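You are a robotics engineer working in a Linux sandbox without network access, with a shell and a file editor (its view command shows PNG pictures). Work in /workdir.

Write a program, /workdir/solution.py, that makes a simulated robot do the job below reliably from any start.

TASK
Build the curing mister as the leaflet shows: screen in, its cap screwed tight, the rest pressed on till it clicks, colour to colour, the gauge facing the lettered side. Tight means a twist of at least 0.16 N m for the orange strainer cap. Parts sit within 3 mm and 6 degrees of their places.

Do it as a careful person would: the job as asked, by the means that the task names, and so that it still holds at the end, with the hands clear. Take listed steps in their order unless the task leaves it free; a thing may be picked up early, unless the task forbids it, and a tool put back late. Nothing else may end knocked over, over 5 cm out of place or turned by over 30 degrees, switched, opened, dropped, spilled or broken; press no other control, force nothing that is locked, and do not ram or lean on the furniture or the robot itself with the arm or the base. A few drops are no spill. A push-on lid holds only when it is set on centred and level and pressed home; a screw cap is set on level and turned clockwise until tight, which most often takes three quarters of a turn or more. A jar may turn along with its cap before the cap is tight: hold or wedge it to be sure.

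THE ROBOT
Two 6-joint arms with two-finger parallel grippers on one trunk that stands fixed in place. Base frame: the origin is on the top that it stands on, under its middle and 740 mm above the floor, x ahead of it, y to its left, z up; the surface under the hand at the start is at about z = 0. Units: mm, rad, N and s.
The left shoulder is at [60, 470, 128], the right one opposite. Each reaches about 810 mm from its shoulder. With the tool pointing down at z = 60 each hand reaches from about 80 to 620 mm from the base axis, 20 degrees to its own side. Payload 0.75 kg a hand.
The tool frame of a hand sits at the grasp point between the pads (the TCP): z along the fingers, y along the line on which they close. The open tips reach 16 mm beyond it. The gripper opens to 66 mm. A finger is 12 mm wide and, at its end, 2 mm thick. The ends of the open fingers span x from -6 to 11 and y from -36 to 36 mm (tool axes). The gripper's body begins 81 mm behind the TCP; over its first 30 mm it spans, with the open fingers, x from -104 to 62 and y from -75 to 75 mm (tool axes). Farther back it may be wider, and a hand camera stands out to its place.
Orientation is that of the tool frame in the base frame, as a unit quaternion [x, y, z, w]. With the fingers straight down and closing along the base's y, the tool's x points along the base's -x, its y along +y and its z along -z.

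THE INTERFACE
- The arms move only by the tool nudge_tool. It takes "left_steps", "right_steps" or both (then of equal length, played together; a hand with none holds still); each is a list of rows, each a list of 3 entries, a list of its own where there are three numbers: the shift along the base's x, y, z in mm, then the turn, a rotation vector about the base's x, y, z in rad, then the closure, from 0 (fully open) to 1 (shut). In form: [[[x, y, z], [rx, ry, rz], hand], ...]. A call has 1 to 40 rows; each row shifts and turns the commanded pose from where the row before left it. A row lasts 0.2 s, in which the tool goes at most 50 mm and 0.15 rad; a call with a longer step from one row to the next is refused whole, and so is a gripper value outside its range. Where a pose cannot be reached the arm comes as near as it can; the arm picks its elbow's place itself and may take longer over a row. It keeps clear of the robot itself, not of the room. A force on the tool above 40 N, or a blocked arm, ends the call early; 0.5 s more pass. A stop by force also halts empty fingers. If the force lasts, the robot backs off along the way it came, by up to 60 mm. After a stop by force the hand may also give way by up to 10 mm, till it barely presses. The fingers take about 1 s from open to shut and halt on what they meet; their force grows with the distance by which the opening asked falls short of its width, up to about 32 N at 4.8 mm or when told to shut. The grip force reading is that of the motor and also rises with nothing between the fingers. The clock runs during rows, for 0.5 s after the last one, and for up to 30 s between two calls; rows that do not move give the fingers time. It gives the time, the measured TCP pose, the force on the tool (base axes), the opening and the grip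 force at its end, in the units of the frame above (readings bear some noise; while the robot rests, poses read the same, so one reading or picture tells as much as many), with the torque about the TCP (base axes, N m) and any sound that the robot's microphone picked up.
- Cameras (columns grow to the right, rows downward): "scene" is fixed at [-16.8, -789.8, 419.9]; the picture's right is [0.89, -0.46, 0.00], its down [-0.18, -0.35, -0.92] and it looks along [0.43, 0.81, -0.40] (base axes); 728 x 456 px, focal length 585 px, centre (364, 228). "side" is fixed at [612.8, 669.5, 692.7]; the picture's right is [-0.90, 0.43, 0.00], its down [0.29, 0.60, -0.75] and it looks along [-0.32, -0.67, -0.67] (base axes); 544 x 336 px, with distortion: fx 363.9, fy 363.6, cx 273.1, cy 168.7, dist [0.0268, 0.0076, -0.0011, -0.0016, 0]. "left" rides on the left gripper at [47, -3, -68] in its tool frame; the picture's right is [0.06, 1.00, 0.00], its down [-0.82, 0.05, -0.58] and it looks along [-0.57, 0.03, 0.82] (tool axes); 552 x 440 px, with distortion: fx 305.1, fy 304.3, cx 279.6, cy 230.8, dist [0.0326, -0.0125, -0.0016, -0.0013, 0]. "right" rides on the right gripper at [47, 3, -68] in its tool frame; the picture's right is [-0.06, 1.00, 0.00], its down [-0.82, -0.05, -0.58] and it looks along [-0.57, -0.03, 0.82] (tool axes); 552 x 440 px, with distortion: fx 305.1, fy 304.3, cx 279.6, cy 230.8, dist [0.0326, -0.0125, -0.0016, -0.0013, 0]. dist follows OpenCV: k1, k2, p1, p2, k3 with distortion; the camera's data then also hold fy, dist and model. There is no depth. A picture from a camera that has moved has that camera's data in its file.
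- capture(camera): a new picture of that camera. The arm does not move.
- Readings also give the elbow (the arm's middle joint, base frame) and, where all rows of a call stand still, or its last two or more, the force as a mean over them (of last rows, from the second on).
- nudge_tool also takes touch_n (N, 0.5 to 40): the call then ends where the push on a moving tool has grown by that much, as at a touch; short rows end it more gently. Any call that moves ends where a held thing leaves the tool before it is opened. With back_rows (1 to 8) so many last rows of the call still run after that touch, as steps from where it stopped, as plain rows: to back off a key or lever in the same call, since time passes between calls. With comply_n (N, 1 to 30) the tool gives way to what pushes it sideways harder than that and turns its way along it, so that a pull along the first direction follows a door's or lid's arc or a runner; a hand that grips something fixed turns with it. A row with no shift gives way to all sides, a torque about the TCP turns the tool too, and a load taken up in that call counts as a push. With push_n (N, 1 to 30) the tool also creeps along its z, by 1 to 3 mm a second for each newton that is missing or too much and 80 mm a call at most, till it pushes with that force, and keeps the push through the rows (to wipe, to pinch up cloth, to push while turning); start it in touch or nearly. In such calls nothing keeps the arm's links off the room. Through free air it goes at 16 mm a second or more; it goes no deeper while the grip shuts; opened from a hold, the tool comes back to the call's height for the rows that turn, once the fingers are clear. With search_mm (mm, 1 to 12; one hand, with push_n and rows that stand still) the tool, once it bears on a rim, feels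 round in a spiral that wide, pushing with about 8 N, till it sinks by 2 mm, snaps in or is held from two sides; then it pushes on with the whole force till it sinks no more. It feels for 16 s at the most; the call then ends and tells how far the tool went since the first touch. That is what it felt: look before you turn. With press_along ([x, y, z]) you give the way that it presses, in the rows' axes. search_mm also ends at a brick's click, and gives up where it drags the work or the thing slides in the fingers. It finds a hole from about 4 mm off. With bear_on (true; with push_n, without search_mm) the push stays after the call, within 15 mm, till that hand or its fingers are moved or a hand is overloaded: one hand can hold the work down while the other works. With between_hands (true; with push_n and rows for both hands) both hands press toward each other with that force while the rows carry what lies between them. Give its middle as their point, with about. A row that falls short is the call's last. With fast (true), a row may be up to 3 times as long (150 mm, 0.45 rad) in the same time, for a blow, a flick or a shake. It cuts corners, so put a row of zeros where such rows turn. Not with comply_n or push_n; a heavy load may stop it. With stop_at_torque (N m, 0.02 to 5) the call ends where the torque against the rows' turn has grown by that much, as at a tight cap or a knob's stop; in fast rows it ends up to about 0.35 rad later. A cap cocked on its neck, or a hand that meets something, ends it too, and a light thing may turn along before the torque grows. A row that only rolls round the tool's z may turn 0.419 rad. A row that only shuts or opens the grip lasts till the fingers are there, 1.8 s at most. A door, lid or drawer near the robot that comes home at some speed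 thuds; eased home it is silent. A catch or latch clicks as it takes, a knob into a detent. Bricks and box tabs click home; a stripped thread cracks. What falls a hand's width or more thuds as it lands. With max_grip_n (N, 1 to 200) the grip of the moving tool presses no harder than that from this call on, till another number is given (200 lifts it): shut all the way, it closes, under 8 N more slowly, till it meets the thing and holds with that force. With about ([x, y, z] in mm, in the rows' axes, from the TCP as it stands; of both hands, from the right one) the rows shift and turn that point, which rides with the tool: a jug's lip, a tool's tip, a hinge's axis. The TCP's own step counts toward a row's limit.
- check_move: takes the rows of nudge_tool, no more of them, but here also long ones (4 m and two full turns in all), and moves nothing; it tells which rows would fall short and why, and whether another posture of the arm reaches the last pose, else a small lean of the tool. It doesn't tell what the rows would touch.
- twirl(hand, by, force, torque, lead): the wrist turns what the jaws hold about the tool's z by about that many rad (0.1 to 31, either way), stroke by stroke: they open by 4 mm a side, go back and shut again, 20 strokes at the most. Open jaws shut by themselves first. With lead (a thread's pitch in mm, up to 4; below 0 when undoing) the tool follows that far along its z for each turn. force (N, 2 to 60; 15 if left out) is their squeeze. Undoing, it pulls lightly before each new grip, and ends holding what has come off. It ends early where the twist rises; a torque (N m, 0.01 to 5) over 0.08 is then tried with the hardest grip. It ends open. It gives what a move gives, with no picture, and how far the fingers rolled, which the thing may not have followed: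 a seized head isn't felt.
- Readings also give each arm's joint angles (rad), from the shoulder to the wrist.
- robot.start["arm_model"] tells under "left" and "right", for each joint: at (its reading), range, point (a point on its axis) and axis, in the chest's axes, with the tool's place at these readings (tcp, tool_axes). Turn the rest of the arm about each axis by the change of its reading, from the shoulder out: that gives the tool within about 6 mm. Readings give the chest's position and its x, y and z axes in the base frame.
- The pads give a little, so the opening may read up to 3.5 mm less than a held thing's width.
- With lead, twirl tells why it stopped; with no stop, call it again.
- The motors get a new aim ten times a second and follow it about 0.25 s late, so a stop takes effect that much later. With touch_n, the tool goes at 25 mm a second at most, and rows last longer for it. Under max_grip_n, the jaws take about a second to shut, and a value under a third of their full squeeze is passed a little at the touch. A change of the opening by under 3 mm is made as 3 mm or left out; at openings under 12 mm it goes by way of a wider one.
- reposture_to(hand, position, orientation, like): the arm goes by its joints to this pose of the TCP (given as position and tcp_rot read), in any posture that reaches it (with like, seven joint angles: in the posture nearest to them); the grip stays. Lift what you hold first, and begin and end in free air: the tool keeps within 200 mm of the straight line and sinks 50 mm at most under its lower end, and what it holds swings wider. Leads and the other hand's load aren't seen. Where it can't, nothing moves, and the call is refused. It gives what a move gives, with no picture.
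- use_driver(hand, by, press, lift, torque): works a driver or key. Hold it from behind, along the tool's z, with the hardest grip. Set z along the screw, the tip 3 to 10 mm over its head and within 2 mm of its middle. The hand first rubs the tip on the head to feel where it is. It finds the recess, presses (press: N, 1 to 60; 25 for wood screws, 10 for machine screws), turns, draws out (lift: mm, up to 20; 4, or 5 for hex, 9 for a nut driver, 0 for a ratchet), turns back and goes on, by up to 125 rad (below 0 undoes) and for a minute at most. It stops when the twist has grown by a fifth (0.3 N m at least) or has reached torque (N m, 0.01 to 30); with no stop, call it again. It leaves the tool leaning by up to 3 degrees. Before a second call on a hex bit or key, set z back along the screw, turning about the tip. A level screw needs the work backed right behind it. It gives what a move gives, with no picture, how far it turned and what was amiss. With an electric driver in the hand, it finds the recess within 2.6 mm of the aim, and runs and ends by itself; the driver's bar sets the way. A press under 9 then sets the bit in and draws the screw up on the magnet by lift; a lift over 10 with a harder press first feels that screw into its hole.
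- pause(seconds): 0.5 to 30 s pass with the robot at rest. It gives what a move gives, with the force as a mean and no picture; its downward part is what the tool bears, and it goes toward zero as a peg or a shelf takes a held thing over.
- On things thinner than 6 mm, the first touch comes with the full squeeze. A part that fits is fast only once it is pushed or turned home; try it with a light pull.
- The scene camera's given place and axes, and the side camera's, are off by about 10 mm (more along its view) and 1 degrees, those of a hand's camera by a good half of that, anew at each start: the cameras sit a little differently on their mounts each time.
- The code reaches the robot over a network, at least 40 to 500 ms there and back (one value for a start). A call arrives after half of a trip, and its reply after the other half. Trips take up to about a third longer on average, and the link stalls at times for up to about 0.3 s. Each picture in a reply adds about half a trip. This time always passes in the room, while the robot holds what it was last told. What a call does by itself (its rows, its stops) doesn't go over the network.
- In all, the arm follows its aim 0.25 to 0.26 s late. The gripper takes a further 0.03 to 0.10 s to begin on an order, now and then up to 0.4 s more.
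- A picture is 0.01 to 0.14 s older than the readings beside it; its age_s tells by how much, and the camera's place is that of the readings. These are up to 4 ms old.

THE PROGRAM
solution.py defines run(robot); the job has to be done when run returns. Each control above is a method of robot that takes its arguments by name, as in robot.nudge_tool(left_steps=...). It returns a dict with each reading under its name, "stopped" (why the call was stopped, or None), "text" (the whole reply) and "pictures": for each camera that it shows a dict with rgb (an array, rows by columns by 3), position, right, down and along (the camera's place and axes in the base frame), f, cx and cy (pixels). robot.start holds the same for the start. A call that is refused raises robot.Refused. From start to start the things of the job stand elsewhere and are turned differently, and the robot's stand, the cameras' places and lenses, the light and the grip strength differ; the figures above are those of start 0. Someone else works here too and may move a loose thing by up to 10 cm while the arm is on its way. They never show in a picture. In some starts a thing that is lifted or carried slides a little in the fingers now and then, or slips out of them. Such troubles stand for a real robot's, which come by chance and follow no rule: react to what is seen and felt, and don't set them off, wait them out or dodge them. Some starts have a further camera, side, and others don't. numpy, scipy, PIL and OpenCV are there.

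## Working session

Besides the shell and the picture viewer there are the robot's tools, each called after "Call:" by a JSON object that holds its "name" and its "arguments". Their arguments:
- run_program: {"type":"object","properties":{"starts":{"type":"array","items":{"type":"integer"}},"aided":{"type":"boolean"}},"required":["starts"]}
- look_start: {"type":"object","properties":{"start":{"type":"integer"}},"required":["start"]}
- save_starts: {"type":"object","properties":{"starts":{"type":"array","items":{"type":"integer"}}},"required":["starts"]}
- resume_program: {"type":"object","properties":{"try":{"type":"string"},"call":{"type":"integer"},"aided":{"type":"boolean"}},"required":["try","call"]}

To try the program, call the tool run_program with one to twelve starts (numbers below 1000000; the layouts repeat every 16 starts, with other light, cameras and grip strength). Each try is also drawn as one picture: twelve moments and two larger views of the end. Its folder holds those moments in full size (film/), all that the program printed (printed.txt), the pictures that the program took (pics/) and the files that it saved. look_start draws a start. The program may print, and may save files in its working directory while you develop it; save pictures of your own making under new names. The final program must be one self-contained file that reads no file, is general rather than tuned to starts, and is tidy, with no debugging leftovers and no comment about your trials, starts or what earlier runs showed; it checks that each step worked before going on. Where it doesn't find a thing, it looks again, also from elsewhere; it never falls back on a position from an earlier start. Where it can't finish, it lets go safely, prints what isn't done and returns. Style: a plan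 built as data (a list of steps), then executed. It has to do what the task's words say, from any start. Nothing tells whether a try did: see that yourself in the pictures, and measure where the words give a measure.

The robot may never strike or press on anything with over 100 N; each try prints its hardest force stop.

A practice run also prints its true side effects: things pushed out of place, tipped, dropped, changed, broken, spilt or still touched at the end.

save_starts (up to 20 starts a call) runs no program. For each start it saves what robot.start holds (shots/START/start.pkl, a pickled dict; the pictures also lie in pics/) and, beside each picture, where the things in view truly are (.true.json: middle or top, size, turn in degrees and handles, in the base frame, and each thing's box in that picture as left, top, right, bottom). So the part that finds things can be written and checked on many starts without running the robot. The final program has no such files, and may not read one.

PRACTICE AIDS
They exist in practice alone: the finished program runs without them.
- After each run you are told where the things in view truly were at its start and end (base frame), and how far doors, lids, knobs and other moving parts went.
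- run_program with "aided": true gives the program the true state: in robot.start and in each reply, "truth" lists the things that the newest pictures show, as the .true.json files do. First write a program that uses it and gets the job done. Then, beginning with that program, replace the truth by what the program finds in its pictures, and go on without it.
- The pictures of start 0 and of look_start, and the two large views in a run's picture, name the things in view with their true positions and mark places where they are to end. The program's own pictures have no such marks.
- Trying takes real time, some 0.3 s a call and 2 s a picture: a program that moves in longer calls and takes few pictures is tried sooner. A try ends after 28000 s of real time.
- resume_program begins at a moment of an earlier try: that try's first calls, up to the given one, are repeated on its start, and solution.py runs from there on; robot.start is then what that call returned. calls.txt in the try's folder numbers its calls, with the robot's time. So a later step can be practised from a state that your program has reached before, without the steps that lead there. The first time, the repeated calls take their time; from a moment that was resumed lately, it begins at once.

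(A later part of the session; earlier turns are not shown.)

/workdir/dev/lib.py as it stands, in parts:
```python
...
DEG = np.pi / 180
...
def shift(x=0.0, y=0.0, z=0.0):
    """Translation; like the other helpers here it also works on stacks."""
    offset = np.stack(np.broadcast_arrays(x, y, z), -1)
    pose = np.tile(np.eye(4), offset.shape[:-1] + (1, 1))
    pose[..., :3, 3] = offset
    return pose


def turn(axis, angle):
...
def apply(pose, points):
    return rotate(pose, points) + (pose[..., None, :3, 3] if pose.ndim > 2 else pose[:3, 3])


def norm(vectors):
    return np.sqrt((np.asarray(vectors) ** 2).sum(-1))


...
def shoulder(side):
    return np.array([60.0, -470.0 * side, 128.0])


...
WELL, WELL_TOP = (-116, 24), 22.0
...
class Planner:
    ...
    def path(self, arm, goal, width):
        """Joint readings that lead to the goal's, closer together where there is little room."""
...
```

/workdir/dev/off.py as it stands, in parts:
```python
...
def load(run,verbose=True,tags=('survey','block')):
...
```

```bash
cd /workdir; cat src/60_planning.py src/70_watching.py
```

```text
# ---------------------------------------------------------------- planning

LEANS = np.array([0, 12, 24, 34, 44, 54, 64, 78, 95, 112, 126, 140]) * DEG
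BACK_OFF, LIFT, FINGER_PLAY = 38.0, 32.0, 7.0
RELAY_COST, NEVER = 3.0, 1e6


class Setback(Exception):
    """Something did not go as planned."""


@dataclass
class Leg:
    """One pick and place: the tool's pose in the part's frame, and where the part goes (None: to its seat)."""
    arm: Arm
    grip: np.ndarray
    radius: float
    spot: np.ndarray
    cost: float


def opening(radius):
    return min(OPEN_WIDTH, 2 * (radius + FINGER_PLAY))


def grips_of(part):
    """Rows of radius and lean, and the tool's poses in the part's frame; leaning forward puts the camera below."""
    rows, tools = [], []
    for height, radius, spin in part.grips:
        body = gripper_spheres(2 * radius)[1]
        for lean in np.unique(np.r_[LEANS, -LEANS]):
            tool = shift(z=height) @ turn(Z, spin * DEG) @ turn(Y, np.pi - lean) @ shift(*-PAD)
            if clearance(cylinders(part.shape, inv(tool)), body[None, :, :3], body[:, 3])[0] > 2:
                rows.append((radius, lean))
                tools.append(tool)
    return np.array(rows), np.array(tools)


def spun(part, poses, count=24):
    """Each pose, or stack of poses, turned about the part's axis in all ways that make no difference."""
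    if not part.round:
        return poses[..., None, :, :]
    level = np.arctan2(poses[..., 2, 1], poses[..., 2, 0]) * (abs(poses[..., 2, 2]) < 0.8)
    return poses[..., None, :, :] @ turn(Z, level[..., None] + np.arange(count) * 2 * np.pi / count)


def posture_cost(joints):
    """Grows as the elbow nears its stretch and the wrist its ends."""
    near_end = np.maximum(0.15 - np.minimum(joints - JOINT_LOW, JOINT_HIGH - joints), 0) / 0.15
    cost = (np.maximum(0.95 - joints[..., 2], 0) / 0.2) ** 2 + (near_end[..., 3:] ** 2).sum(-1) + 0.1 * joints[..., 3] ** 2
    return np.where(within_limits(joints), cost, NEVER)


class Planner:
    """Chooses paths, viewpoints and grips that keep clear of the room."""

    def __init__(self, room, arms):
        self.room, self.arms = room, arms

    def clearance(self, arm, joints, width, but=None, enough=20.0, loaded=False):
        """Distance of hand and forearm from all things; the fingertips may come close to the floor."""
        spheres = np.vstack(gripper_spheres(width) + ((shape_spheres(arm.held.shape, arm.grasp),) if loaded else ()))
        elbow, wrist, _ = links(arm.side, joints)
        forearm = np.linspace(elbow[:, :3, 3], wrist[:, :3, 3], 6, axis=1)[:, 2:]
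        centres = np.concatenate([apply(arm.tool_at(joints), spheres[:, :3]), forearm], 1)
        radii = np.r_[spheres[:, 3], [42] * 4]
        return np.minimum(clearance(self.room.floors(), centres, radii, enough) + 3.5,
                          clearance(self.room.things(but), centres, radii, enough))

    def path(self, arm, goal, width):
        """Joint readings that lead to the goal's, closer together where there is little room."""
        def line(start, end):
            count = int(max(norm(between(arm.tool_at(start), arm.tool_at(end))[:3]) / 14, abs(end - start).max() / 0.05)) + 2
            joints = np.linspace(start, end, count)
            return joints, self.clearance(arm, joints, width, enough=60.0, loaded=arm.held is not None)

        def slack(joints, room):
            tools = arm.tool_at(joints)[:, :3, 3]
            needs = [spare - 2 + 0.2 * norm(tools - arm.tool_at(end)[:3, 3]) for end, spare in zip(ends, spares)]
            return (room - np.minimum(np.minimum(*needs), 28)).min()

        def ways_out(end):
            tool = arm.tool_at(end)
            found = [arm.joints_for(shift(z=up) @ tool @ shift(z=-back))
                     for up, back in ((50, 0), (0, 60), (50, 50), (110, 0), (30, 130), (110, 70), (180, 40))]
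            found += [end + [0, -up, fold, 0, 0, 0] for up, fold in ((0.15, 0.1), (0.35, 0.25), (0.6, 0.5))]
            return [end] + [joints for joints in found if within_limits(joints, -0.03)]

        ends = arm.joints, goal
        spares = [min(line(end, end)[1][0], 15) for end in ends]
        routes = [np.array([ends[0], first, second, goal]) for first in ways_out(ends[0]) for second in ways_out(goal)]
        routes.sort(key=lambda route: norm(np.diff(route, axis=0) * [2, 2, 1.5, 0.5, 0.7, 0.3]).sum())
        lines, best = {}, (-np.inf, None)
        for route in routes:
            pieces = []
            for index in (0, 2, 1):
                key = route[index:index + 2].tobytes()
                if key not in lines:
                    joints, room = line(*route[index:index + 2])
                    lines[key] = slack(joints, room), joints, room
                pieces.insert(index, lines[key])
                if lines[key][0] <= best[0]:
                    break
            else:
                best = min(piece[0] for piece in pieces), pieces
            if best[0] >= 0:
                break
        if best[0] < -12:
            raise Setback("no clear way")
        path = []
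        for _, joints, room in best[1]:
            lengths = norm(np.diff(arm.tool_at(joints)[:, :3, 3], axis=0)) / np.clip(0.7 * room[1:], 8, 40)
            rows = np.r_[0, np.cumsum(np.maximum(lengths, abs(np.diff(joints, axis=0)).max(1) / 0.12))]
            shares = np.interp(np.linspace(0, rows[-1], int(rows[-1] + 1.99))[1:], rows, np.linspace(0, 1, len(rows)))
            path += [joints[0] + (joints[-1] - joints[0]) * share for share in shares]
        return path or [goal]

    def viewpoint(self, arm, target, distance, elevation, earlier=(), but=None):
        """Joint readings from which the camera sees the target, from another side than in the earlier views."""
        count = 4000
        rise, away = np.minimum(elevation + RANDOM.normal(0, 12, count), 88), distance * RANDOM.uniform(0.95, 1.9, count) ** 1.3
        bearing, roll = RANDOM.uniform(-np.pi, np.pi, (2, count))
        cameras = (shift(*target) @ turn(Z, bearing) @ turn(Y, (90 + rise) * DEG) @ turn(Z, roll)
                   @ turn(X, -8 * DEG))
        ways = rotate(cameras, np.array([[0, -np.sin(8 * DEG), np.cos(8 * DEG)]]))[:, 0]
        cameras[:, :3, 3] -= ways * away[:, None]
        joints = arm.joints_for(cameras @ inv(arm.mount))
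        costs = (posture_cost(joints) + 0.7 * norm((joints - arm.joints) * [1, 1, 1, 0.7, 0.7, 0.6])
                 + ((rise - elevation) / 14) ** 2 + 5 * (away / distance - 1))
        for view in earlier:
            costs += 3 * np.exp(-(norm(ways - unit(target - view.camera[:3, 3])) / 0.6) ** 2)
        best = np.argsort(costs)[:250]
        room = self.clearance(arm, joints[best], OPEN_WIDTH, enough=30.0, loaded=arm.held is not None)
        sight = target - ways[best, None] * np.linspace(30, distance, 16)[:, None]
        hidden = clearance(self.room.things(but), sight, np.zeros(16), 12.0) < 12
        costs = costs[best] + 3 * hidden + (30 - room) / 5 + NEVER * (room < 18)
        if costs.min() >= NEVER:
            raise Setback("no place to look from")
        return joints[best[costs.argmin()]]

    def grip_costs(self, arm, part, tools, radius, rise):
        """Cost of holding the part with each tool pose, coming in along the fingers and rising with it."""
        flat, costs = tools.reshape(-1, 4, 4), np.full(tools[..., 0, 0].size, NEVER)
        rows = np.nonzero((flat[:, 2, 2] < -0.35) & (abs(flat[:, 2, 1]) < 0.25))[0]
        costs[rows], least = 0, np.full(len(costs), 15.0)
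        for up, back, width in ((0, 0, opening(radius)), (0, BACK_OFF, opening(radius)), (rise, 0, 2 * radius)):
            joints = arm.joints_for(shift(z=up) @ flat[rows] @ shift(z=-back))
            costs[rows] = np.maximum(costs[rows], posture_cost(joints))
            joints, rows = joints[costs[rows] < NEVER], rows[costs[rows] < NEVER]
            if len(rows):
                least[rows] = np.minimum(least[rows], self.clearance(arm, joints, width, part, 15.0))
                rows = rows[least[rows] > 1.5]
        costs += np.where(least > 1.5, (5 / np.maximum(least, 1.5)) ** 2, NEVER) + (flat[:, 2, 1] / 0.15) ** 2
        return costs.reshape(tools.shape[:-2])

    def cost_table(self, part, poses, rise):
        """Costs by pose, arm and grip, and spin, for a stack of spun poses."""
        rows, grips = grips_of(part)
        costs = np.zeros((len(poses), len(self.arms), len(grips), poses.shape[1]))
        for index, arm in enumerate(self.arms):
            for radius in np.unique(rows[:, 0]):
                same = rows[:, 0] == radius
                costs[:, index, same] = self.grip_costs(arm, part, poses[:, None] @ grips[same, None], radius, rise)
        return costs.reshape(len(poses), -1, poses.shape[1])

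    def free_spots(self, part, count=36):
        """Places on the table to set the part down, spread out around the block."""
        room, reach = self.room, part.length / 2
        points = np.c_[RANDOM.uniform([100, -350], [520, 400], (1500, 2)), np.zeros(1500)]
        points[:, 2] = room.ground(points)
        spare = distances(np.array(room.things(part)), points + [0, 0, 10]).min(1) - reach
        points = points[room.in_work_area(points) & (spare > 25) & (abs(room.beyond_board(points)) > reach + 12)]
        spots = []
        for point in sorted(points, key=lambda point: abs(point[1]) + RANDOM.uniform(0, 100)):
            if len(spots) < count and all(norm(point - spot) > 35 + 0.12 * abs(point[1]) for spot in spots):
                spots.append(point)
        return np.array(spots).reshape(-1, 3)

    def placements(self, part):
        """Stacks of spun poses in which the part can be set down, with what each costs."""
        spots = self.free_spots(part)
        places = shift(*spots.T)[:, None] @ turn(Z, np.arange(8) * 45 * DEG + RANDOM.uniform(0, 1, (len(spots), 1)))
        standing = spun(part, places[:, 0], 12) if part.round else places.reshape(-1, 1, 4, 4)
        stacks = [(standing, (part.length / part.grips[0][1] / 6) ** 2)]
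        if part.round:
            lying = (places @ turn(Y, part.lying) @ shift(z=-part.length / 2)).reshape(-1, 4, 4)
            stacks.append((spun(part, shift(z=-self.room.gap(part, lying)) @ lying, 2), 0.7))
        return stacks

    def route(self, part):
        """The first leg of the cheapest way to the seat, by up to two stops on the table."""
        rows, grips = grips_of(part)
        poses = spun(part, np.array([part.pose] + [turned_over(part, part.pose)] * part.reversible))
        picks = self.cost_table(part, poses, LIFT)
        first = picks.min((0, 2))
        last = self.cost_table(part, spun(part, self.room.seat(part)[None]), part.entry + LIFT).min((0, 2))
        last += np.tile((rows[:, 1] / (42 * DEG)) ** 2 * (1 + part.seat[2] / 100) + 0.4 * (rows[:, 1] < 0), len(self.arms))
        onward, stops = last.copy(), [None] * len(last)
        if (first + last).min() > first.min() + last.min() + RELAY_COST or (first + last).min() >= NEVER:
            stacks = self.placements(part)
            tables = [self.cost_table(part, stack, LIFT) for stack, _ in stacks]
            holds, spins = np.vstack([table.min(2) for table in tables]), np.vstack([table.argmin(2) for table in tables])
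            places = [(spun_poses, cost) for stack, cost in stacks for spun_poses in stack]
            for _ in range(2):
                by_place = holds + ((holds + onward).min(1) + [cost for _, cost in places] + RELAY_COST)[:, None]
                for grip in np.nonzero(by_place.min(0) < onward)[0]:
                    place = by_place[:, grip].argmin()
                    onward[grip], stops[grip] = by_place[place, grip], places[place][0][spins[place, grip]]
        best = (first + onward).argmin()
        if first[best] + onward[best] >= NEVER:
            raise Setback("no grip leads to the seat")
        part.pose = poses[np.unravel_index(picks[:, best].argmin(), picks[:, best].shape)]
        return Leg(self.arms[best // len(grips)], grips[best % len(grips)], rows[best % len(grips), 0], stops[best],
                   first[best] + onward[best])

    def best_spin(self, arm, radius, pose, rise):
        """The pose turned about the held part's axis in the way that suits the arm best."""
        poses = spun(arm.held, pose, 48)
        costs = self.grip_costs(arm, arm.held, poses @ inv(arm.grasp), radius, rise)
        if costs.min() >= NEVER:
            raise Setback("the grip does not suit the place")
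        return poses[costs.argmin()]

    def stroke(self, part):
        """The arm and the tool poses, in the seat's frame, for the best clockwise stroke about the seat's axis."""
        (rows, grips), spins = grips_of(part), turn(Z, -np.arange(72) * 5 * DEG)
        costs = self.cost_table(part, (self.room.seat(part) @ spins)[None], 8.0)[0]
        best = 0, None, None
        for index, row in enumerate(np.tile(costs, 2)):
            ease = np.exp(-(rows[index % len(grips), 1] / (30 * DEG)) ** 2)
            for first in range(72):
                run = np.cumprod(row[first:first + 37] < 3.5).sum()
                value = ease * (1 / (1 + row[first:first + run])).sum()
                if run > 4 and value > best[0]:
                    best = value, self.arms[index // len(grips)], np.roll(spins, -first, 0)[:run] @ grips[index % len(grips)]
        if not best[0]:
            raise Setback("no room to turn it")
        return best[1:]
# ---------------------------------------------------------------- getting about and looking

class Watcher:
    """Moves the arms through the room, one at a time, and keeps the room's model up to date."""

    def __init__(self, robot):
        self.calibration = Calibration()
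        self.room = Room(self.calibration)
        self.arms = [Arm(robot, hand, self.calibration) for hand in SIDES]
        self.planner = Planner(self.room, self.arms)
        self.active, self.rejected, self.last_seen, self.block_in_doubt = None, [], {}, False

    @staticmethod
    def rest_joints(arm):
        return arm.joints_for(shift(270, -440 * arm.side, 290) @ turn(Y, np.pi))

    def park(self):
        if self.active:
            self.travel(self.active, self.rest_joints(self.active))
            self.active = None

    def use(self, arm):
        if arm is not self.active:
            self.park()
            self.active = arm

    def travel(self, arm, joints, width=None):
        """Goes to the joint readings by a clear way, after parking the other arm; the fingers may open on the way."""
        self.use(arm)
        if width is not None and width < arm.width:
            arm.set_width(width)
        path = self.planner.path(arm, joints, arm.width)
        if not arm.follow(path):
            arm.straight(shift(z=30) @ arm.tool)
            raise Setback("the arm was stopped on its way")
        if width is not None and width > arm.width + 3:
            arm.set_width(width)

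    def nearest_arm(self, point):
        return min(self.arms, key=lambda arm: norm(point - shoulder(arm.side)) - 60 * (arm is self.active))

    def look_at(self, arm, point, distance, elevation, earlier=(), but=None):
        self.use(arm)
        self.travel(arm, self.planner.viewpoint(arm, point, distance, elevation, earlier, but), None if arm.held else OPEN_WIDTH)
        return arm.look()

    def get_ready(self):
        """Parks the arms and finds out how the cameras sit on the hands."""
        for arm in self.arms:
            arm.take_aim()
            arm.follow([self.rest_joints(arm)])
        for arm in self.arms:
            for angle in np.array([0, 50, -50, 100]) * DEG:
                arm.follow([self.rest_joints(arm) + [0, 0, 0, 0, 0, angle]])
                views, widths = [], []
                for width in (28, OPEN_WIDTH):
                    arm.set_width(width)
                    views.append(arm.look())
                    widths.append(arm.width)
                mount = fit_mount(views, widths, arm.given_mount)
                if mount is not None:
                    arm.mount = mount
                    break
            else:
                raise Setback("the fingers do not show in the pictures")

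    def others_than_block(self, arm, view):
        held = [(arm.held.shape, view.tool @ arm.grasp)] if arm.held else []
        return held + [(part.shape, part.pose) for part in self.room.loose() if self.room.beyond_block(part.middle()) < 80]

    def take_in(self, arm, view, fit):
        """Calibrates on a fit of the block, if it is a good one."""
        good = fit.support > 0.5 and fit.count > 50 and self.calibration.observe(arm.hand, view.reading, view.tool, fit)
        arm.place_view(view)
        return good

    def block_in_place(self, arm, view, extra=()):
        fit = fit_edges(self.room.assembly, self.room.block, [view], stiffness((8, 8, 8, 3, 3, 3)),
                        self.others_than_block(arm, view) + list(extra), (12, 8, 5, 3, 2, 2))
        return self.take_in(arm, view, fit)

    def find_block(self, arm, count, anew=True):
        """Looks at the block from several sides. anew: it may be anywhere; else only this arm's calibration is in doubt."""
        room, views, good = self.room, [], 0
        middle = room.block[:3, 3] if room.block[2, 3] else np.array([380, 40, BLOCK_TOP])
        for attempt in range(count + 5):
            target = room.block[:3, 3] if good else middle + RANDOM.normal(size=3) * [20, 40, 0] * min(attempt, 3)
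            views.append(self.look_at(arm, target, 230 if good else 330, 52 if good else 62, views))
            if good and self.block_in_place(arm, views[-1]):
                good += 1
            else:
                fit = search_block(room.assembly, views[-1], self.others_than_block(arm, views[-1]))
                if fit.support > 0.55 and fit.count > 100:
                    if anew or attempt > count:
                        self.calibration.restart_block(fit.pose)
                        good = 0
                    good += self.take_in(arm, views[-1], fit)
            if good >= count:
                return views
        raise Setback("the block is not to be seen")

    def sweep(self, arm, places):
        return [self.look_at(arm, np.array([x, 40 - arm.side * y, 15.0]), 270, 62) for x, y in places]

    def note(self, found):
        for part, (_, pose) in found.items():
            part.pose, part.confirmed = pose, False

    def admits(self, part, points, centre=None, radius=np.inf):
        """Where a part may be: in the work area, near the centre, and not where a close look has ruled it out."""
        allowed = self.room.in_work_area(points) & (norm(points[:, :2] - (0 if centre is None else centre[:2])) < radius)
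        for other, place in self.rejected:
            allowed &= (other is not part) | (norm(points - place) > 15)
        return allowed

    def survey(self):
        """Calibrates both arms on the block, then finds the board and all loose parts."""
        room, views = self.room, []
        for arm in self.arms:
            views += self.find_block(arm, 4 if room.board is None else 2, anew=not views)[:2]
            views += self.sweep(arm, ((470, 210), (500, 400), (320, 430), (170, 330), (300, 260), (170, 130)))
        for view in views:
            self.arms[view.hand == "right"].place_view(view)
        if room.board is None:
            room.board = search_board(views, room.block, room.assembly).pose
        for on_block in (False, True):
            missing = [part for part in room.parts.values() if not (part.fitted or part.held) and (part.pose is None or not on_block)]
            for part in missing:
                part.pose = None
            self.note(locate(room, missing, views, self.admits, on_block))
        self.rejected = [(part, place) for part, place in self.rejected if part.pose is not None]

    def search_near(self, part, centre):
        """Looks for a part that has moved or fallen."""
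        arm, views = self.nearest_arm(centre), []
        for _ in range(2):
            views.append(self.look_at(arm, centre * [1, 1, 0] + [0, 0, 15], 270, 65, views))
        for on_block in (False, True):
            if part.pose is None:
                self.note(locate(self.room, [part], views, lambda part, points: self.admits(part, points, centre, 220), on_block))

    def inspect(self, part):
        """Makes sure from close by what the part is and how it rests."""
        room, centre, views = self.room, part.middle(), []
        arm = self.nearest_arm(centre)
        for elevation in (55, 42):
            views.append(self.look_at(arm, centre, 125 + 0.6 * part.length, elevation, views, part))
        rivals = [other for other in room.parts.values() if not (other.fitted or other.confirmed or other is part)
                  and (other.pose is None or set(other.colours) & set(part.colours) and norm(other.middle() - centre) > 70)]
        part.pose = None
        found = locate(room, [part] + rivals, views, lambda other, points: norm(points - centre) < (60 if other is part else 20),
                       room.beyond_block(centre) < 30)
        found = {other: match for other, match in found.items() if match[0] > (0.45 if other is part else 0.6)}
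        self.note(found)
        for other in found:
            other.confirmed = True
        if part not in found:
            self.rejected.append((part, centre))
            self.last_seen[part] = centre

    def find(self, part):
        """Sees to it that the part's pose is known for sure."""
        surveys = 0
        for _ in range(8):
            if part.pose is not None and part.confirmed:
                return
            if part.pose is not None:
                self.inspect(part)
            elif part in self.last_seen:
                self.search_near(part, self.last_seen.pop(part))
            elif surveys < 2:
                surveys += 1
                self.survey()
        if part.pose is None or not part.confirmed:
            raise Setback("it is not to be found")
```

```bash
cd /workdir; cat src/80_building.py src/90_plan.py dev/exp8.py dev/spy.py build.py
```

```text
# ---------------------------------------------------------------- handling the parts

GRIP_FORCE, GENTLE_GRIP_FORCE = 200, 12


class Builder(Watcher):
    """The steps of the job; each checks its result and raises a Setback where it is not right."""

    def pick(self, part, leg):
        arm, room = leg.arm, self.room
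        self.travel(arm, arm.joints_for(part.pose @ leg.grip @ shift(z=-BACK_OFF)), opening(leg.radius))
        view = arm.look()
        merit, pose = judge(room, part, part.pose, [view], [view.cells], (18, 12, 8, 5, 3, 2))
        part.confirmed = False
        if merit < 0.45:
            raise Setback("it is not where it was")
        part.pose, target = pose, pose @ leg.grip
        if self.planner.grip_costs(arm, part, target[None], leg.radius, LIFT)[0] >= NEVER:
            raise Setback("the grip is blocked")
        pads = apply(target, PAD)
        arm.straight(target @ shift(z=-18))
        arm.settle(target @ shift(z=-18), apply(target, PAD - [0, 0, 18]), 2.0, 3.0, tries=2)
        arm.straight(shift(z=1.0) @ target, 5.0)
        arm.settle(target, pads, 1.2, 1.3, tries=4, free=False)
        arm.set_width(0, max_grip_n=GENTLE_GRIP_FORCE if part.reversible else GRIP_FORCE)
        if not -4.5 < arm.width - 2 * leg.radius < 2:
            self.let_go(arm, leg.radius)
            raise Setback("the fingers did not close on it")
        arm.held, arm.radius, arm.grasp = part, leg.radius, inv(arm.tool) @ pose
        arm.grasp[1, 3] = inv(leg.grip)[1, 3]
        part.held, part.pose = True, None
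        arm.straight(shift(z=LIFT) @ arm.tool, 6.0)
        self.look_in_hand(arm)

    def look_in_hand(self, arm):
        """Measures how the part sits in the fingers, and returns the picture."""
        part, view = arm.held, arm.look()
        if arm.width < 2 * arm.radius - 6:
            self.forget_held(arm)
            raise Setback("it slipped out of the fingers")
        fit = find_in_hand(part, arm.grasp, view, [(self.room.assembly, self.room.block)])
        if fit.support > 0.4 and fit.count > 20:
            arm.grasp = inv(view.tool) @ fit.pose
        else:
            raise Setback("it does not sit in the fingers as it should")
        return view

    def forget_held(self, arm):
        """Notes that the part has left the hand, somewhere near it."""
        part, arm.held = arm.held, None
        part.held = part.confirmed = False
        self.last_seen[part] = part.middle(arm.tool @ arm.grasp)

    def let_go(self, arm, radius):
        arm.relax()
        arm.set_width(opening(radius), max_grip_n=GRIP_FORCE)
        if arm.held:
            self.forget_held(arm)
        arm.straight(shift(z=3) @ arm.tool @ shift(z=-BACK_OFF), 6.0)

    def set_down(self, arm, spot, measure=True):
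        """Puts the held part on the table, to take it again in another way."""
        part = arm.held
        spot = self.planner.best_spin(arm, arm.radius, spot, LIFT)
        self.travel(arm, arm.joints_for(shift(z=LIFT) @ spot @ inv(arm.grasp)))
        if measure:
            self.look_in_hand(arm)
        target = spot @ inv(arm.grasp)
        arm.straight(shift(z=6) @ target)
        arm.settle(shift(z=4) @ target, spot[:3, 3] + [0, 0, 4], 4.0, 2.5, tries=2)
        for depth in (3, 6, 9):
            arm.straight(shift(z=-depth) @ target, 2.0, free=False)
            if arm.tool[2, 3] - target[2, 3] > 2.5 - depth and arm.tool[2, 3] - target[2, 3] < 1.5:
                break
        rest = arm.tool @ arm.grasp
        self.let_go(arm, arm.radius)
        view = arm.look()
        merit, part.pose = judge(self.room, part, frame(spot[:3, :3], [*rest[:2, 3], spot[2, 3]]), [view], [view.cells], (14, 9, 5, 3, 2))
        part.confirmed = merit > 0.55

    def sight(self, arm):
        """Measures the held part and the block in one picture."""
        self.calibration.loosen_block()
        if not self.block_in_place(arm, self.look_in_hand(arm)):
            self.block_in_doubt = True
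            raise Setback("the block is not where it was")

    def over_seat(self, arm):
        """The held part's origin in the frame of its seat."""
        return (inv(self.room.seat(arm.held)) @ arm.tool @ arm.grasp)[:3, 3]

    def lower_onto(self, arm):
        """Brings the held part over its spigot or well and feels it a few millimetres in."""
        part, room = arm.held, self.room
        spin = inv(room.seat(part)) @ self.planner.best_spin(arm, arm.radius, room.seat(part), part.entry + LIFT)

        def aim(height):
            place = room.seat(part) @ shift(z=part.entry + height) @ spin
            return place @ inv(arm.grasp), place[:3, 3]

        self.travel(arm, arm.joints_for(aim(LIFT)[0]))
        self.sight(arm)
        if part.bore > 10:
            arm.settle(*aim(LIFT - 5), 2.0, 3.0)
        for attempt in range(5):
            arm.straight(aim(6)[0], 6.0)
            self.sight(arm)
            arm.settle(*aim(2.5), 0.6, 1.8, free=False)
            arm.wiggle_to(*aim(-6.5), 1.0 + 0.4 * attempt)
            if self.over_seat(arm)[2] > part.entry - 3.5:
                arm.wiggle_to(*aim(-9), 1.6 + 0.4 * attempt)
            if self.over_seat(arm)[2] < part.entry - 3.5:
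                return
        raise Setback("it does not go in")

    def press_home(self, arm):
        """Presses straight down, harder and harder, till it clicks."""
        mouth = (arm.tool @ arm.grasp)[:3, 3]
        seated = arm.joints_for(shift(z=-self.over_seat(arm)[2]) @ arm.tool)
        arm.heard = ""
        for force in (4, 10, 16, 22, 28, 34):
            went = arm.follow([seated + arm.wind_up(mouth, force)], free=False)
            if arm.heard or not went:
                break
        return bool(arm.heard)

    def sits_right(self, arm, part, view):
        """Whether the picture shows the part on its seat."""
        room = self.room
        self.calibration.loosen_block()
        if not self.block_in_place(arm, view, [(part.shape, room.seat(part))]):
            return False
        seat = room.seat(part)
        fit = fit_edges(part.shape, seat, [view], stiffness((1, 1, 4, 3, 3, 10)), [(room.assembly, room.block)], (9, 6, 4, 3, 2))
        miss = between(seat, fit.pose)
        return fit.support > 0.45 and norm(miss[:3]) < 2.5 and norm(miss[3:]) < 5 * DEG

    def bring_to_block(self, part):
        """Fetches the part, by way of the table where one grip does not do, and returns the arm that holds it."""
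        for _ in range(4):
            self.find(part)
            leg = self.planner.route(part)
            self.pick(part, leg)
            if leg.spot is None:
                return leg.arm
            self.set_down(leg.arm, leg.spot)
        raise Setback("no grip leads to the seat")

    def press_on(self, part):
        arm = self.bring_to_block(part)
        self.lower_onto(arm)
        if not self.press_home(arm):
            raise Setback("it did not click")
        self.let_go(arm, arm.radius)
        self.sits_right(arm, part, arm.look())
        self.room.set_fitted(part, True)

    def drop_in(self, part):
        arm = self.bring_to_block(part)
        self.lower_onto(arm)
        arm.straight(shift(z=-1 - self.over_seat(arm)[2]) @ arm.tool, 2.0, free=False)
        self.let_go(arm, arm.radius)
        self.sits_right(arm, part, arm.look())
        self.room.set_fitted(part, True)

    def screw_on(self, part):
        if not part.fitted:
            arm = self.bring_to_block(part)
            self.set_on(arm)
            self.let_go(arm, arm.radius)
            self.room.set_fitted(part, True)
        self.tighten(part)

    def put_aside(self, arm):
        """Puts the held part down wherever its grip allows."""
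        part = arm.held
        poses = np.vstack([stack.reshape(-1, 4, 4) for stack, _ in self.planner.placements(part)])
        costs = self.planner.grip_costs(arm, part, poses @ inv(arm.grasp), arm.radius, LIFT)
        if costs.min() < NEVER:
            self.set_down(arm, poses[costs.argmin()], measure=False)
        else:
            pose = arm.tool @ arm.grasp
            spot = min(self.planner.free_spots(part), key=lambda spot: norm(spot - shoulder(arm.side)))
            pose = shift(*(spot - part.middle(pose))) @ pose
            pose = shift(z=-self.room.gap(part, pose)) @ pose
            self.travel(arm, arm.joints_for(shift(z=LIFT) @ pose @ inv(arm.grasp)))
            arm.straight(shift(z=2) @ pose @ inv(arm.grasp), free=False)
            self.let_go(arm, arm.radius)

    def recover(self):
        """After a setback: gets clear, finds the block again if need be, and empties the hand."""
        arm = self.active
        if arm is None:
            return
        arm.relax()
        if arm.held:
            if self.planner.clearance(arm, arm.joints[None], arm.width, loaded=True)[0] < 12:
                arm.straight(shift(z=LIFT) @ arm.tool, 4.0, free=False)
            if arm.width < 2 * arm.radius - 6:
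                self.forget_held(arm)
        if self.block_in_doubt:
            self.find_block(arm, 2)
            self.block_in_doubt = False
        if arm.held:
            self.put_aside(arm)
# ---------------------------------------------------------------- the plan

@dataclass
class Step:
    action: str
    part: str = None
    after: str = None


RISERS = ("green", "yellow", "red")
PLAN = [[Step("get_ready")],
        [Step("survey")],
        [Step("drop_in", "screen")],
        [Step("screw_on", "strainer cap", after="screen")],
        [Step("press_on", colour + " riser") for colour in RISERS],
        [Step("press_on", colour + " nozzle", after=colour + " riser") for colour in RISERS],
        [Step("press_on", "gauge")],
        [Step("press_on", colour + " knob") for colour in RISERS],
        [Step("press_on", "hose tail"), Step("press_on", "drain cap")]]


def attempt(builder, step):
    """Tries a step once; returns what went wrong, or None."""
    parts = builder.room.parts
    if step.after and not parts[step.after].fitted:
        return f"the {step.after} has to come first"
    try:
        getattr(builder, step.action)(*[parts[step.part]] if step.part else [])
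    except Setback as setback:
        for _ in range(3):
            try:
                builder.recover()
                break
            except Setback:
                continue
        return str(setback)


def run(robot):
    builder, undone = Builder(robot), []
    for stage in PLAN:
        for _ in range(4):
            troubles = [(step, attempt(builder, step)) for step in stage]
            stage = [step for step, trouble in troubles if trouble]
        undone += [(step, trouble) for step, trouble in troubles if trouble]
    builder.park()
    for step, trouble in undone:
        print(f"not done: {step.part or step.action}: {trouble}")
def set_on(self,arm):
    part,room=arm.held,self.room
    spin = inv(room.seat(part)) @ self.planner.best_spin(arm, arm.radius, room.seat(part), part.entry + LIFT)
    def aim(height):
        place = room.seat(part) @ shift(z=part.entry + height) @ spin
        return place @ inv(arm.grasp), place[:3, 3]
    self.travel(arm, arm.joints_for(aim(LIFT+5)[0])); self.sight(arm); arm.settle(*aim(LIFT-3),1.5,3)
    arm.straight(aim(6)[0],6.0); self.sight(arm); arm.settle(*aim(2.5), 0.6, 1.8, free=False)
    for d in (-5,-10,-15):
        arm.wiggle_to(*aim(d),1.0)
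        if self.over_seat(arm)[2]>part.entry+d+3.5: break
    self.sight(arm); log('over',self.over_seat(arm))
def cap_height(self,arm,part):
    v=arm.look(); room=self.room; self.calibration.loosen_block(); self.block_in_place(arm,v,[(part.shape,part.pose)])
    f=max((fit_edges(part.shape,room.seat(part)@shift(z=z),[v],stiffness((1,1,6,3,3,10)),[(room.assembly,room.block)],(12,9,6,4,3,2)) for z in (0,6,12)),key=lambda f:f.support)
    part.pose=f.pose; log('cap #%d'%v.n,D6(between(room.seat(part),f.pose)),f.support,G.spy.truth['strainer cap'],G.spy.truth['mister block']['centre'],G.spy.truth['mister block']['yaw']); return f.pose[2,3]-room.seat(part)[2,3]
def tighten(self,part):
    room=self.room; room.set_fitted(part,False); part.pose=room.seat(part)@shift(z=8); h=cap_height(self,self.active,part)
    arm,tools=self.planner.stroke(part); log('stroke',arm.hand,len(tools)*5,'lean',lean_of(tools[0])); total=0
    while total<620:
        T=room.seat(part)@shift(z=h)@tools
        self.travel(arm,arm.joints_for(T[0]@shift(z=-BACK_OFF)),60); h=cap_height(self,arm,part); T=room.seat(part)@shift(z=h)@tools
        arm.straight(T[0]); arm.settle(T[0],apply(T[0],PAD),1.0,1.5,4); arm.set_width(0,max_grip_n=10); log('closed',status(arm),arm.reply[arm.hand+'_grip_force'])
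        off=shift(*(apply(arm.tool,PAD)-apply(T[0],PAD)))
        for i in range(1,len(T),6):
            path=[arm.joints_for(off@t) for t in T[i:i+6]]; path=[q+arm.wind_up(apply(T[0],PAD),3) for q in path]
            arm.follow(path,free=False); total+=5*len(path); r=arm.reply; Tq=np.array(r[arm.hand+'_torque'])
            log('turned',total,'miss',D6(between(off@T[i:i+6][-1],arm.tool)).round(1),'Tz %.2f Ttool %.2f'%(Tq[2],Tq@arm.tool[:3,2]),'rolllag %.2f'%((arm.aim-arm.joints)[5]/DEG),status(arm))
        self.let_go(arm,23); h=cap_height(self,arm,part)
    room.set_fitted(part,True)
Builder.set_on=set_on; Builder.tighten=tighten
def choose(spy):
    only(*{13:('screen','strainer'),10:('red knob','green knob','drain'),3:('green riser','green nozzle')}[layout(spy)])
import pickle,time,os,traceback,functools
np.set_printoptions(linewidth=220,suppress=True,precision=2)
NAMES={'strainer screen':'screen','orange strainer cap':'strainer cap','pressure gauge':'gauge','blue hose tail':'hose tail','black drain cap':'drain cap'}
def tname(n): return NAMES.get(n,n.replace(' tap',''))
class G: depth=0; spy=None; b=None; f=open('log.txt','w',buffering=1); rec=open('rec.pkl','wb'); npic=0
def log(*a): print('%4d %5.0f %4.0f'%(G.spy.n,G.spy.last['time'],time.process_time()),' '*G.depth,*a,file=G.f)
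def D6(d): return np.r_[d[:3],d[3:]/DEG]
class Spy:
    def __init__(s,robot): s.r=robot; s.start=robot.start; s.Refused=robot.Refused; s.last=robot.start; s.truth={}; s.n=0; s.note(robot.start); G.spy=s
    def note(s,r):
        for t in r.get('truth') or []: s.truth[tname(t['name'])]=t
    def __getattr__(s,n):
        def f(**k):
            r=getattr(s.r,n)(**k); s.n+=1; s.note(r)
            if n=='capture': s.pic=r['pictures'][k['camera']]; s.fresh=[tname(t['name']) for t in r.get('truth') or []]
            else:
                s.last=r
                if r['stopped'] or r.get('heard'): log('!! stopped',r['stopped'],'heard',r.get('heard'))
            return r
        return f
def wrap_(owner,name,after=None,before=None,indent=True):
    old=owner[name] if isinstance(owner,dict) else getattr(owner,name)
    @functools.wraps(old)
    def new(*a,**k):
        if before: log(name,before(*a,**k))
        G.depth+=indent
        try: r=old(*a,**k)
        except Setback as e:
            if not getattr(e,'told',0): e.told=1; log('SETBACK in',name,e)
            raise
        finally: G.depth-=indent
        if after:
            m=after(r,*a,**k)
            if m is not None: log(name+'>',m)
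        return r
    if isinstance(owner,dict): owner[name]=new
    else: setattr(owner,name,new)
def terr(p,pose):
    t=G.spy.truth.get(p.name)
    if t is None or pose is None: return ''
    return 'err %s tilt %.0f/%.0f'%((p.middle(pose)-t['centre']).round(1),tilt_of(pose)/DEG,t['tilt'])
def lean_of(g): return round(np.arctan2(-g[2,0],-g[2,2])/DEG) if abs(g[1,1])>.5 else round(np.arctan2(norm(g[:2,2]),-g[2,2])/DEG*np.sign(-g[2,0]))
def status(a):
    r=a.reply; return 'F %s T %s w %.1f'%(r[a.hand+'_contact_force'],r[a.hand+'_torque'],a.width)
def on_look(v,a):
    G.npic+=1; v.n=G.npic; b=G.b; R=b.room
    pickle.dump(dict(n=G.npic,call=G.spy.n,hand=a.hand,pic={k:x for k,x in G.spy.pic.items() if k!='rgb'},camera=v.camera,tool=v.tool,reading=v.reading,mount=a.mount,width=a.width,held=a.held and a.held.name,grasp=a.grasp,block=R.block,board=R.board,
      fitted=[p.name for p in R.parts.values() if p.fitted],poses={p.name:p.pose for p in R.loose()},truth={n:G.spy.truth[n] for n in G.spy.fresh},state=R.calibration.state.copy(),guess=R.calibration.block_guess),G.rec); G.rec.flush()
def instrument():
    B=Builder; g=globals()
    wrap_(Arm,'look',on_look,indent=False)
    for n in ('press_on','drop_in','screw_on','inspect','search_near'): wrap_(B,n,before=lambda s,p,*a:p.name,after=(lambda r,s,p,*a:'DONE '+p.name) if n in('press_on','drop_in','screw_on') else None)
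    for n in ('get_ready','recover','put_aside','lower_onto','find_block'): wrap_(B,n,before=lambda *a,**k:'')
    wrap_(B,'survey',before=lambda s:'',after=lambda r,s:'board %s missing %s'%(s.room.board[:2,3],[p.name for p in s.room.parts.values() if p.pose is None and not p.fitted]))
    wrap_(g,'fit_mount',after=lambda r,v,w,m:None if r is not None else 'FAILED')
    wrap_(g,'locate',after=lambda r,room,parts,views,*a:'#%d '%views[-1].n+'; '.join('%s %.2f %s'%(p.name,m,terr(p,P)) for p,(m,P) in r.items()))
    wrap_(B,'take_in',after=lambda r,s,a,v,f:'#%d %s sup %.2f n %d chi %.0f moved %s'%(v.n,r,f.support,f.count,getattr(s.calibration,'surprise',0),D6(between(s.room.block,f.pose))[[0,1,2,5]].round(1)))
    wrap_(Planner,'route',after=lambda l,s,p:'%s lean %d r %.0f cost %.1f spot %s'%(l.arm.hand,lean_of(l.grip),l.radius,l.cost,None if l.spot is None else (l.spot[:3,3].round(),l.spot[:3,2].round(1))))
    wrap_(B,'pick',before=lambda s,p,l:p.name)
    wrap_(B,'set_down',before=lambda s,a,sp,**k:sp[:3,3])
    wrap_(B,'let_go',before=lambda s,a,r:status(a))
    old=g['judge']
    def judge(room,part,guess,views,masked,reaches=(8,5,3,2)):
        m,P=old(room,part,guess,views,masked,reaches)
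        if len(reaches)>4: log('judge #%d %.2f moved %s %s'%(views[0].n,m,D6(between(guess,P)).round(1),terr(part,P)))
        return m,P
    g['judge']=judge
    wrap_(g,'find_in_hand',after=lambda f,p,gr,v,o:'#%d sup %.2f n %d change %s y %.1f w %.1f %s'%(v.n,f.support,f.count,D6(between(gr,inv(v.tool)@f.pose)).round(1),(inv(v.tool)@f.pose)[1,3],G.b.active.width,terr(p,f.pose)))
    wrap_(Arm,'settle',after=lambda r,a,t,p,*x,**k:'%s %s'%(r,(apply(a.tool,apply(inv(t),p))-p).round(1)))
    wrap_(Arm,'wiggle_to',after=lambda r,a,*x:'over %s entry %.1f %s'%(G.b.over_seat(a).round(1),a.held.entry,status(a)))
    old_f=Arm.follow
    def follow(a,path,free=True,**k):
        r=old_f(a,path,free,**k)
        if getattr(G,'pressing',0): log('push over',G.b.over_seat(a).round(1),'tilt',D6(between(G.t0,a.tool))[3:].round(1),status(a))
        return r
    Arm.follow=follow
    def bp(s,a): G.pressing=1; G.t0=a.tool; return 'lean %.0f q2 %.2f'%(180-tilt_of(a.tool)/DEG,a.joints[2])
    def ap(r,s,a): G.pressing=0; return r
    wrap_(B,'press_home',before=bp,after=ap)
    wrap_(B,'sits_right',after=lambda r,s,a,p,v:'%s %s'%(r,terr(p,s.room.seat(p))))
    init=B.__init__
    def ini(s,r): G.b=s; init(s,r)
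    B.__init__=ini
real_run=run
def run(robot):
    spy=Spy(robot); instrument(); log(os.getcwd())
    if 'choose' in globals(): choose(spy)
    try: real_run(spy)
    except Exception: log(traceback.format_exc()); raise
    log('END')
def layout(spy):
    t=spy.truth['mister block']['centre']
    L=[(371,174),(356,97),(371,68),(323,78),(376,28),(375,56),(323,22),(342,100),(335,80),(401,55),(432,14),(324,3),(437,69),(360,7),(350,85),(324,-35)]
    return int(norm(np.array(L)-t[:2]).argmin())
def only(*words):
    PLAN[2:]=[st for st in ([s for s in stage if any(w in s.part for w in words)] for stage in PLAN[2:]) if st]
import sys,glob
code='\n\n'.join(open(f).read() for f in sorted(glob.glob('/workdir/src/*.py')))
open('/workdir/dev/lib.py','w').write(code)
if len(sys.argv)>1:
    extra=''.join('\n\n'+open(f).read() for f in sys.argv[1:] if f!='final')
    open('/workdir/solution.py','w').write(code+extra)
```

```bash
cd /workdir; cat dev/t_plan.py; ls runs/016_start13; cat runs/016_start13/printed.txt | head -30; ls start0 start0/pics; python3 - <<'E'
import json
d=json.load(open('/workdir/start0/pics/000_side.json')); print(d.keys())
E
```

```text
from off import *
import json
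from col1 import tname
ORDER=['screen','strainer cap']+[c+' '+k for k in('riser','nozzle') for c in('red','yellow','green')]+['gauge']+[c+' knob' for c in('red','yellow','green')]+['hose tail','drain cap']
def truth_pose(p,t,rng):
    yaw=t['yaw']*DEG; return resting_poses(p,np.array([[*t['centre'],yaw,t['tilt']*DEG,0 if p.round else np.pi/2]]))[0]
def world(s):
    th={}
    for f in glob.glob(f'/workdir/shots/{s}/pics/*.true.json'):
        for t in json.load(open(f))['things']: th[tname(t['name'])]=t
    class R: start=pickle.load(open(f'/workdir/shots/{s}/start.pkl','rb'))
    cal=Calibration(); room=Room(cal); arms=[Arm(R,h,cal) for h in SIDES]; b=th['mister block']
    cal.restart_block(shift(*b['centre'])@turn(Z,b['yaw']*DEG)); room.board=shift(*th['mister ware board']['centre'])
    for n,p in room.parts.items():
        p.pose=truth_pose(p,th[n],None)
        if not p.round and p.pose[2,1]<0: p.pose=p.pose@turn(Z,np.pi)
    return room,arms,Planner(room,arms)
if __name__=='__main__':
  for s in map(int,sys.argv[1:] or range(16)):
    room,arms,pl=world(s); out=[]; t0=time.time(); n_legs=0
    for n in ORDER:
        p=room.parts[n]; o=''
        for k in range(4):
            try: leg=pl.route(p)
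            except Setback as e: o+='FAIL'; break
            lean=np.arctan2(-leg.grip[2,0],-leg.grip[2,2])/DEG; n_legs+=1
            o+='%s%d'%(leg.arm.hand[0].upper(),round(lean))
            if leg.spot is None: o+='(%.1f)'%leg.cost; break
            o+='^' if leg.spot[2,2]>.9 else '_'; p.pose=leg.spot
        room.set_fitted(p,True); out.append(''.join(w[:1+(i>0)] for i,w in enumerate(n.split()))+':'+o)
    print(s,'%.0fs'%(time.time()-t0),n_legs,' '.join(out),flush=True)
calls.txt
film
film.png
log.txt
pics
printed.txt
rec.pkl
solution.py
start0:
pics

start0/pics:
000_left.json
000_left.png
000_right.json
000_right.png
000_scene.json
000_scene.png
000_side.json
000_side.png
dict_keys(['position', 'right', 'down', 'along', 'f', 'cx', 'cy', 'fy', 'dist', 'model', 'age_s'])
```

```bash
cd /workdir; cat > dev/t_well.py <<'E'
import sys,json,glob,pickle
sys.path.insert(0,'/workdir/dev')
from lib import *
for n in range(16):
    T={}
    for f in glob.glob(f'/workdir/shots/{n}/pics/*.true.json'):
        d=json.load(open(f)); d=d if isinstance(d,list) else d.get('things',d)
        for t in d: T[t['name']]=t
    b=T['mister block']; B=shift(*b['centre'][:2],37)@turn(Z,b['yaw']*DEG)
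    w=apply(B,np.array([*WELL,0.])); 
    print(n,b['centre'],b['yaw'],w.round(),[round(norm((w-shoulder(s))[:2])) for s in (-1,1)], {k[:8]+k[-4:]:v['tilt'] for k,v in T.items() if 'strainer' in k or 'knob' in k or 'drain' in k})
E
python3 dev/t_well.py
```

```text
0 [371.0, 174.0, 36.0] -179.0 [487. 152.  37.] [533, 755] {'strainerreen': 0, 'red tap knob': 0, 'yellow tknob': 0, 'green taknob': 0, 'black dr cap': 0, 'orange s cap': 0}
1 [356.0, 97.0, 36.0] -70.0 [339. 214.  37.] [378, 739] {'strainerreen': 0, 'red tap knob': 0, 'yellow tknob': 0, 'green taknob': 0, 'black dr cap': 0, 'orange s cap': 90}
2 [371.0, 68.0, 36.0] -179.0 [487.  46.  37.] [602, 670] {'strainerreen': 0, 'red tap knob': 180, 'yellow tknob': 0, 'green taknob': 0, 'black dr cap': 0, 'orange s cap': 0}
3 [323.0, 78.0, 36.0] -172.0 [441.  70.  37.] [552, 661] {'strainerreen': 0, 'red tap knob': 0, 'yellow tknob': 94, 'green taknob': 0, 'black dr cap': 0, 'orange s cap': 0}
4 [376.0, 28.0, 36.0] 89.0 [350. -88.  37.] [628, 480] {'strainerreen': 90, 'red tap knob': 0, 'yellow tknob': 0, 'green taknob': 0, 'black dr cap': 0, 'orange s cap': 0}
5 [375.0, 56.0, 36.0] 50.0 [282. -17.  37.] [536, 504] {'strainerreen': 0, 'red tap knob': 0, 'yellow tknob': 0, 'green taknob': 0, 'black dr cap': 0, 'orange s cap': 89}
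6 [323.0, 22.0, 36.0] -163.0 [441.  33.  37.] [580, 631] {'strainerreen': 0, 'red tap knob': 94, 'yellow tknob': 0, 'green taknob': 0, 'black dr cap': 0, 'orange s cap': 0}
7 [342.0, 100.0, 36.0] -16.0 [237. 155.  37.] [361, 650] {'strainerreen': 0, 'red tap knob': 0, 'yellow tknob': 0, 'green taknob': 0, 'black dr cap': 0, 'orange s cap': 0}
8 [335.0, 80.0, 36.0] -58.0 [294. 191.  37.] [364, 701] {'strainerreen': 0, 'red tap knob': 0, 'yellow tknob': 0, 'green taknob': 0, 'black dr cap': 0, 'orange s cap': 0}
9 [401.0, 55.0, 36.0] 79.0 [355. -54.  37.] [602, 510] {'strainerreen': 0, 'red tap knob': 0, 'yellow tknob': 0, 'green taknob': 0, 'black dr cap': 0, 'orange s cap': 90}
10 [432.0, 14.0, 36.0] -83.0 [442. 132.  37.] [510, 713] {'strainerreen': 0, 'red tap knob': 0, 'yellow tknob': 0, 'green taknob': 0, 'black dr cap': 0, 'orange s cap': 0}
11 [324.0, 3.0, 36.0] 178.0 [439. -25.  37.] [624, 585] {'strainerreen': 90, 'red tap knob': 180, 'yellow tknob': 0, 'green taknob': 0, 'black dr cap': 90, 'orange s cap': 0}
12 [437.0, 69.0, 36.0] -97.0 [475. 181.  37.] [506, 772] {'strainerreen': 0, 'red tap knob': 0, 'yellow tknob': 0, 'green taknob': 180, 'black dr cap': 0, 'orange s cap': 0}
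13 [360.0, 7.0, 36.0] -22.0 [261.  73.  37.] [445, 579] {'strainerreen': 0, 'red tap knob': 0, 'yellow tknob': 0, 'green taknob': 0, 'black dr cap': 0, 'orange s cap': 0}
14 [350.0, 85.0, 36.0] 98.0 [342. -33.  37.] [577, 520] {'strainerreen': 0, 'red tap knob': 0, 'yellow tknob': 0, 'green taknob': 0, 'black dr cap': 0, 'orange s cap': 0}
15 [324.0, -35.0, 36.0] 178.0 [439. -63.  37.] [654, 556] {'strainerreen': 0, 'red tap knob': 0, 'yellow tknob': 94, 'green taknob': 180, 'black dr cap': 0, 'orange s cap': 0}
```

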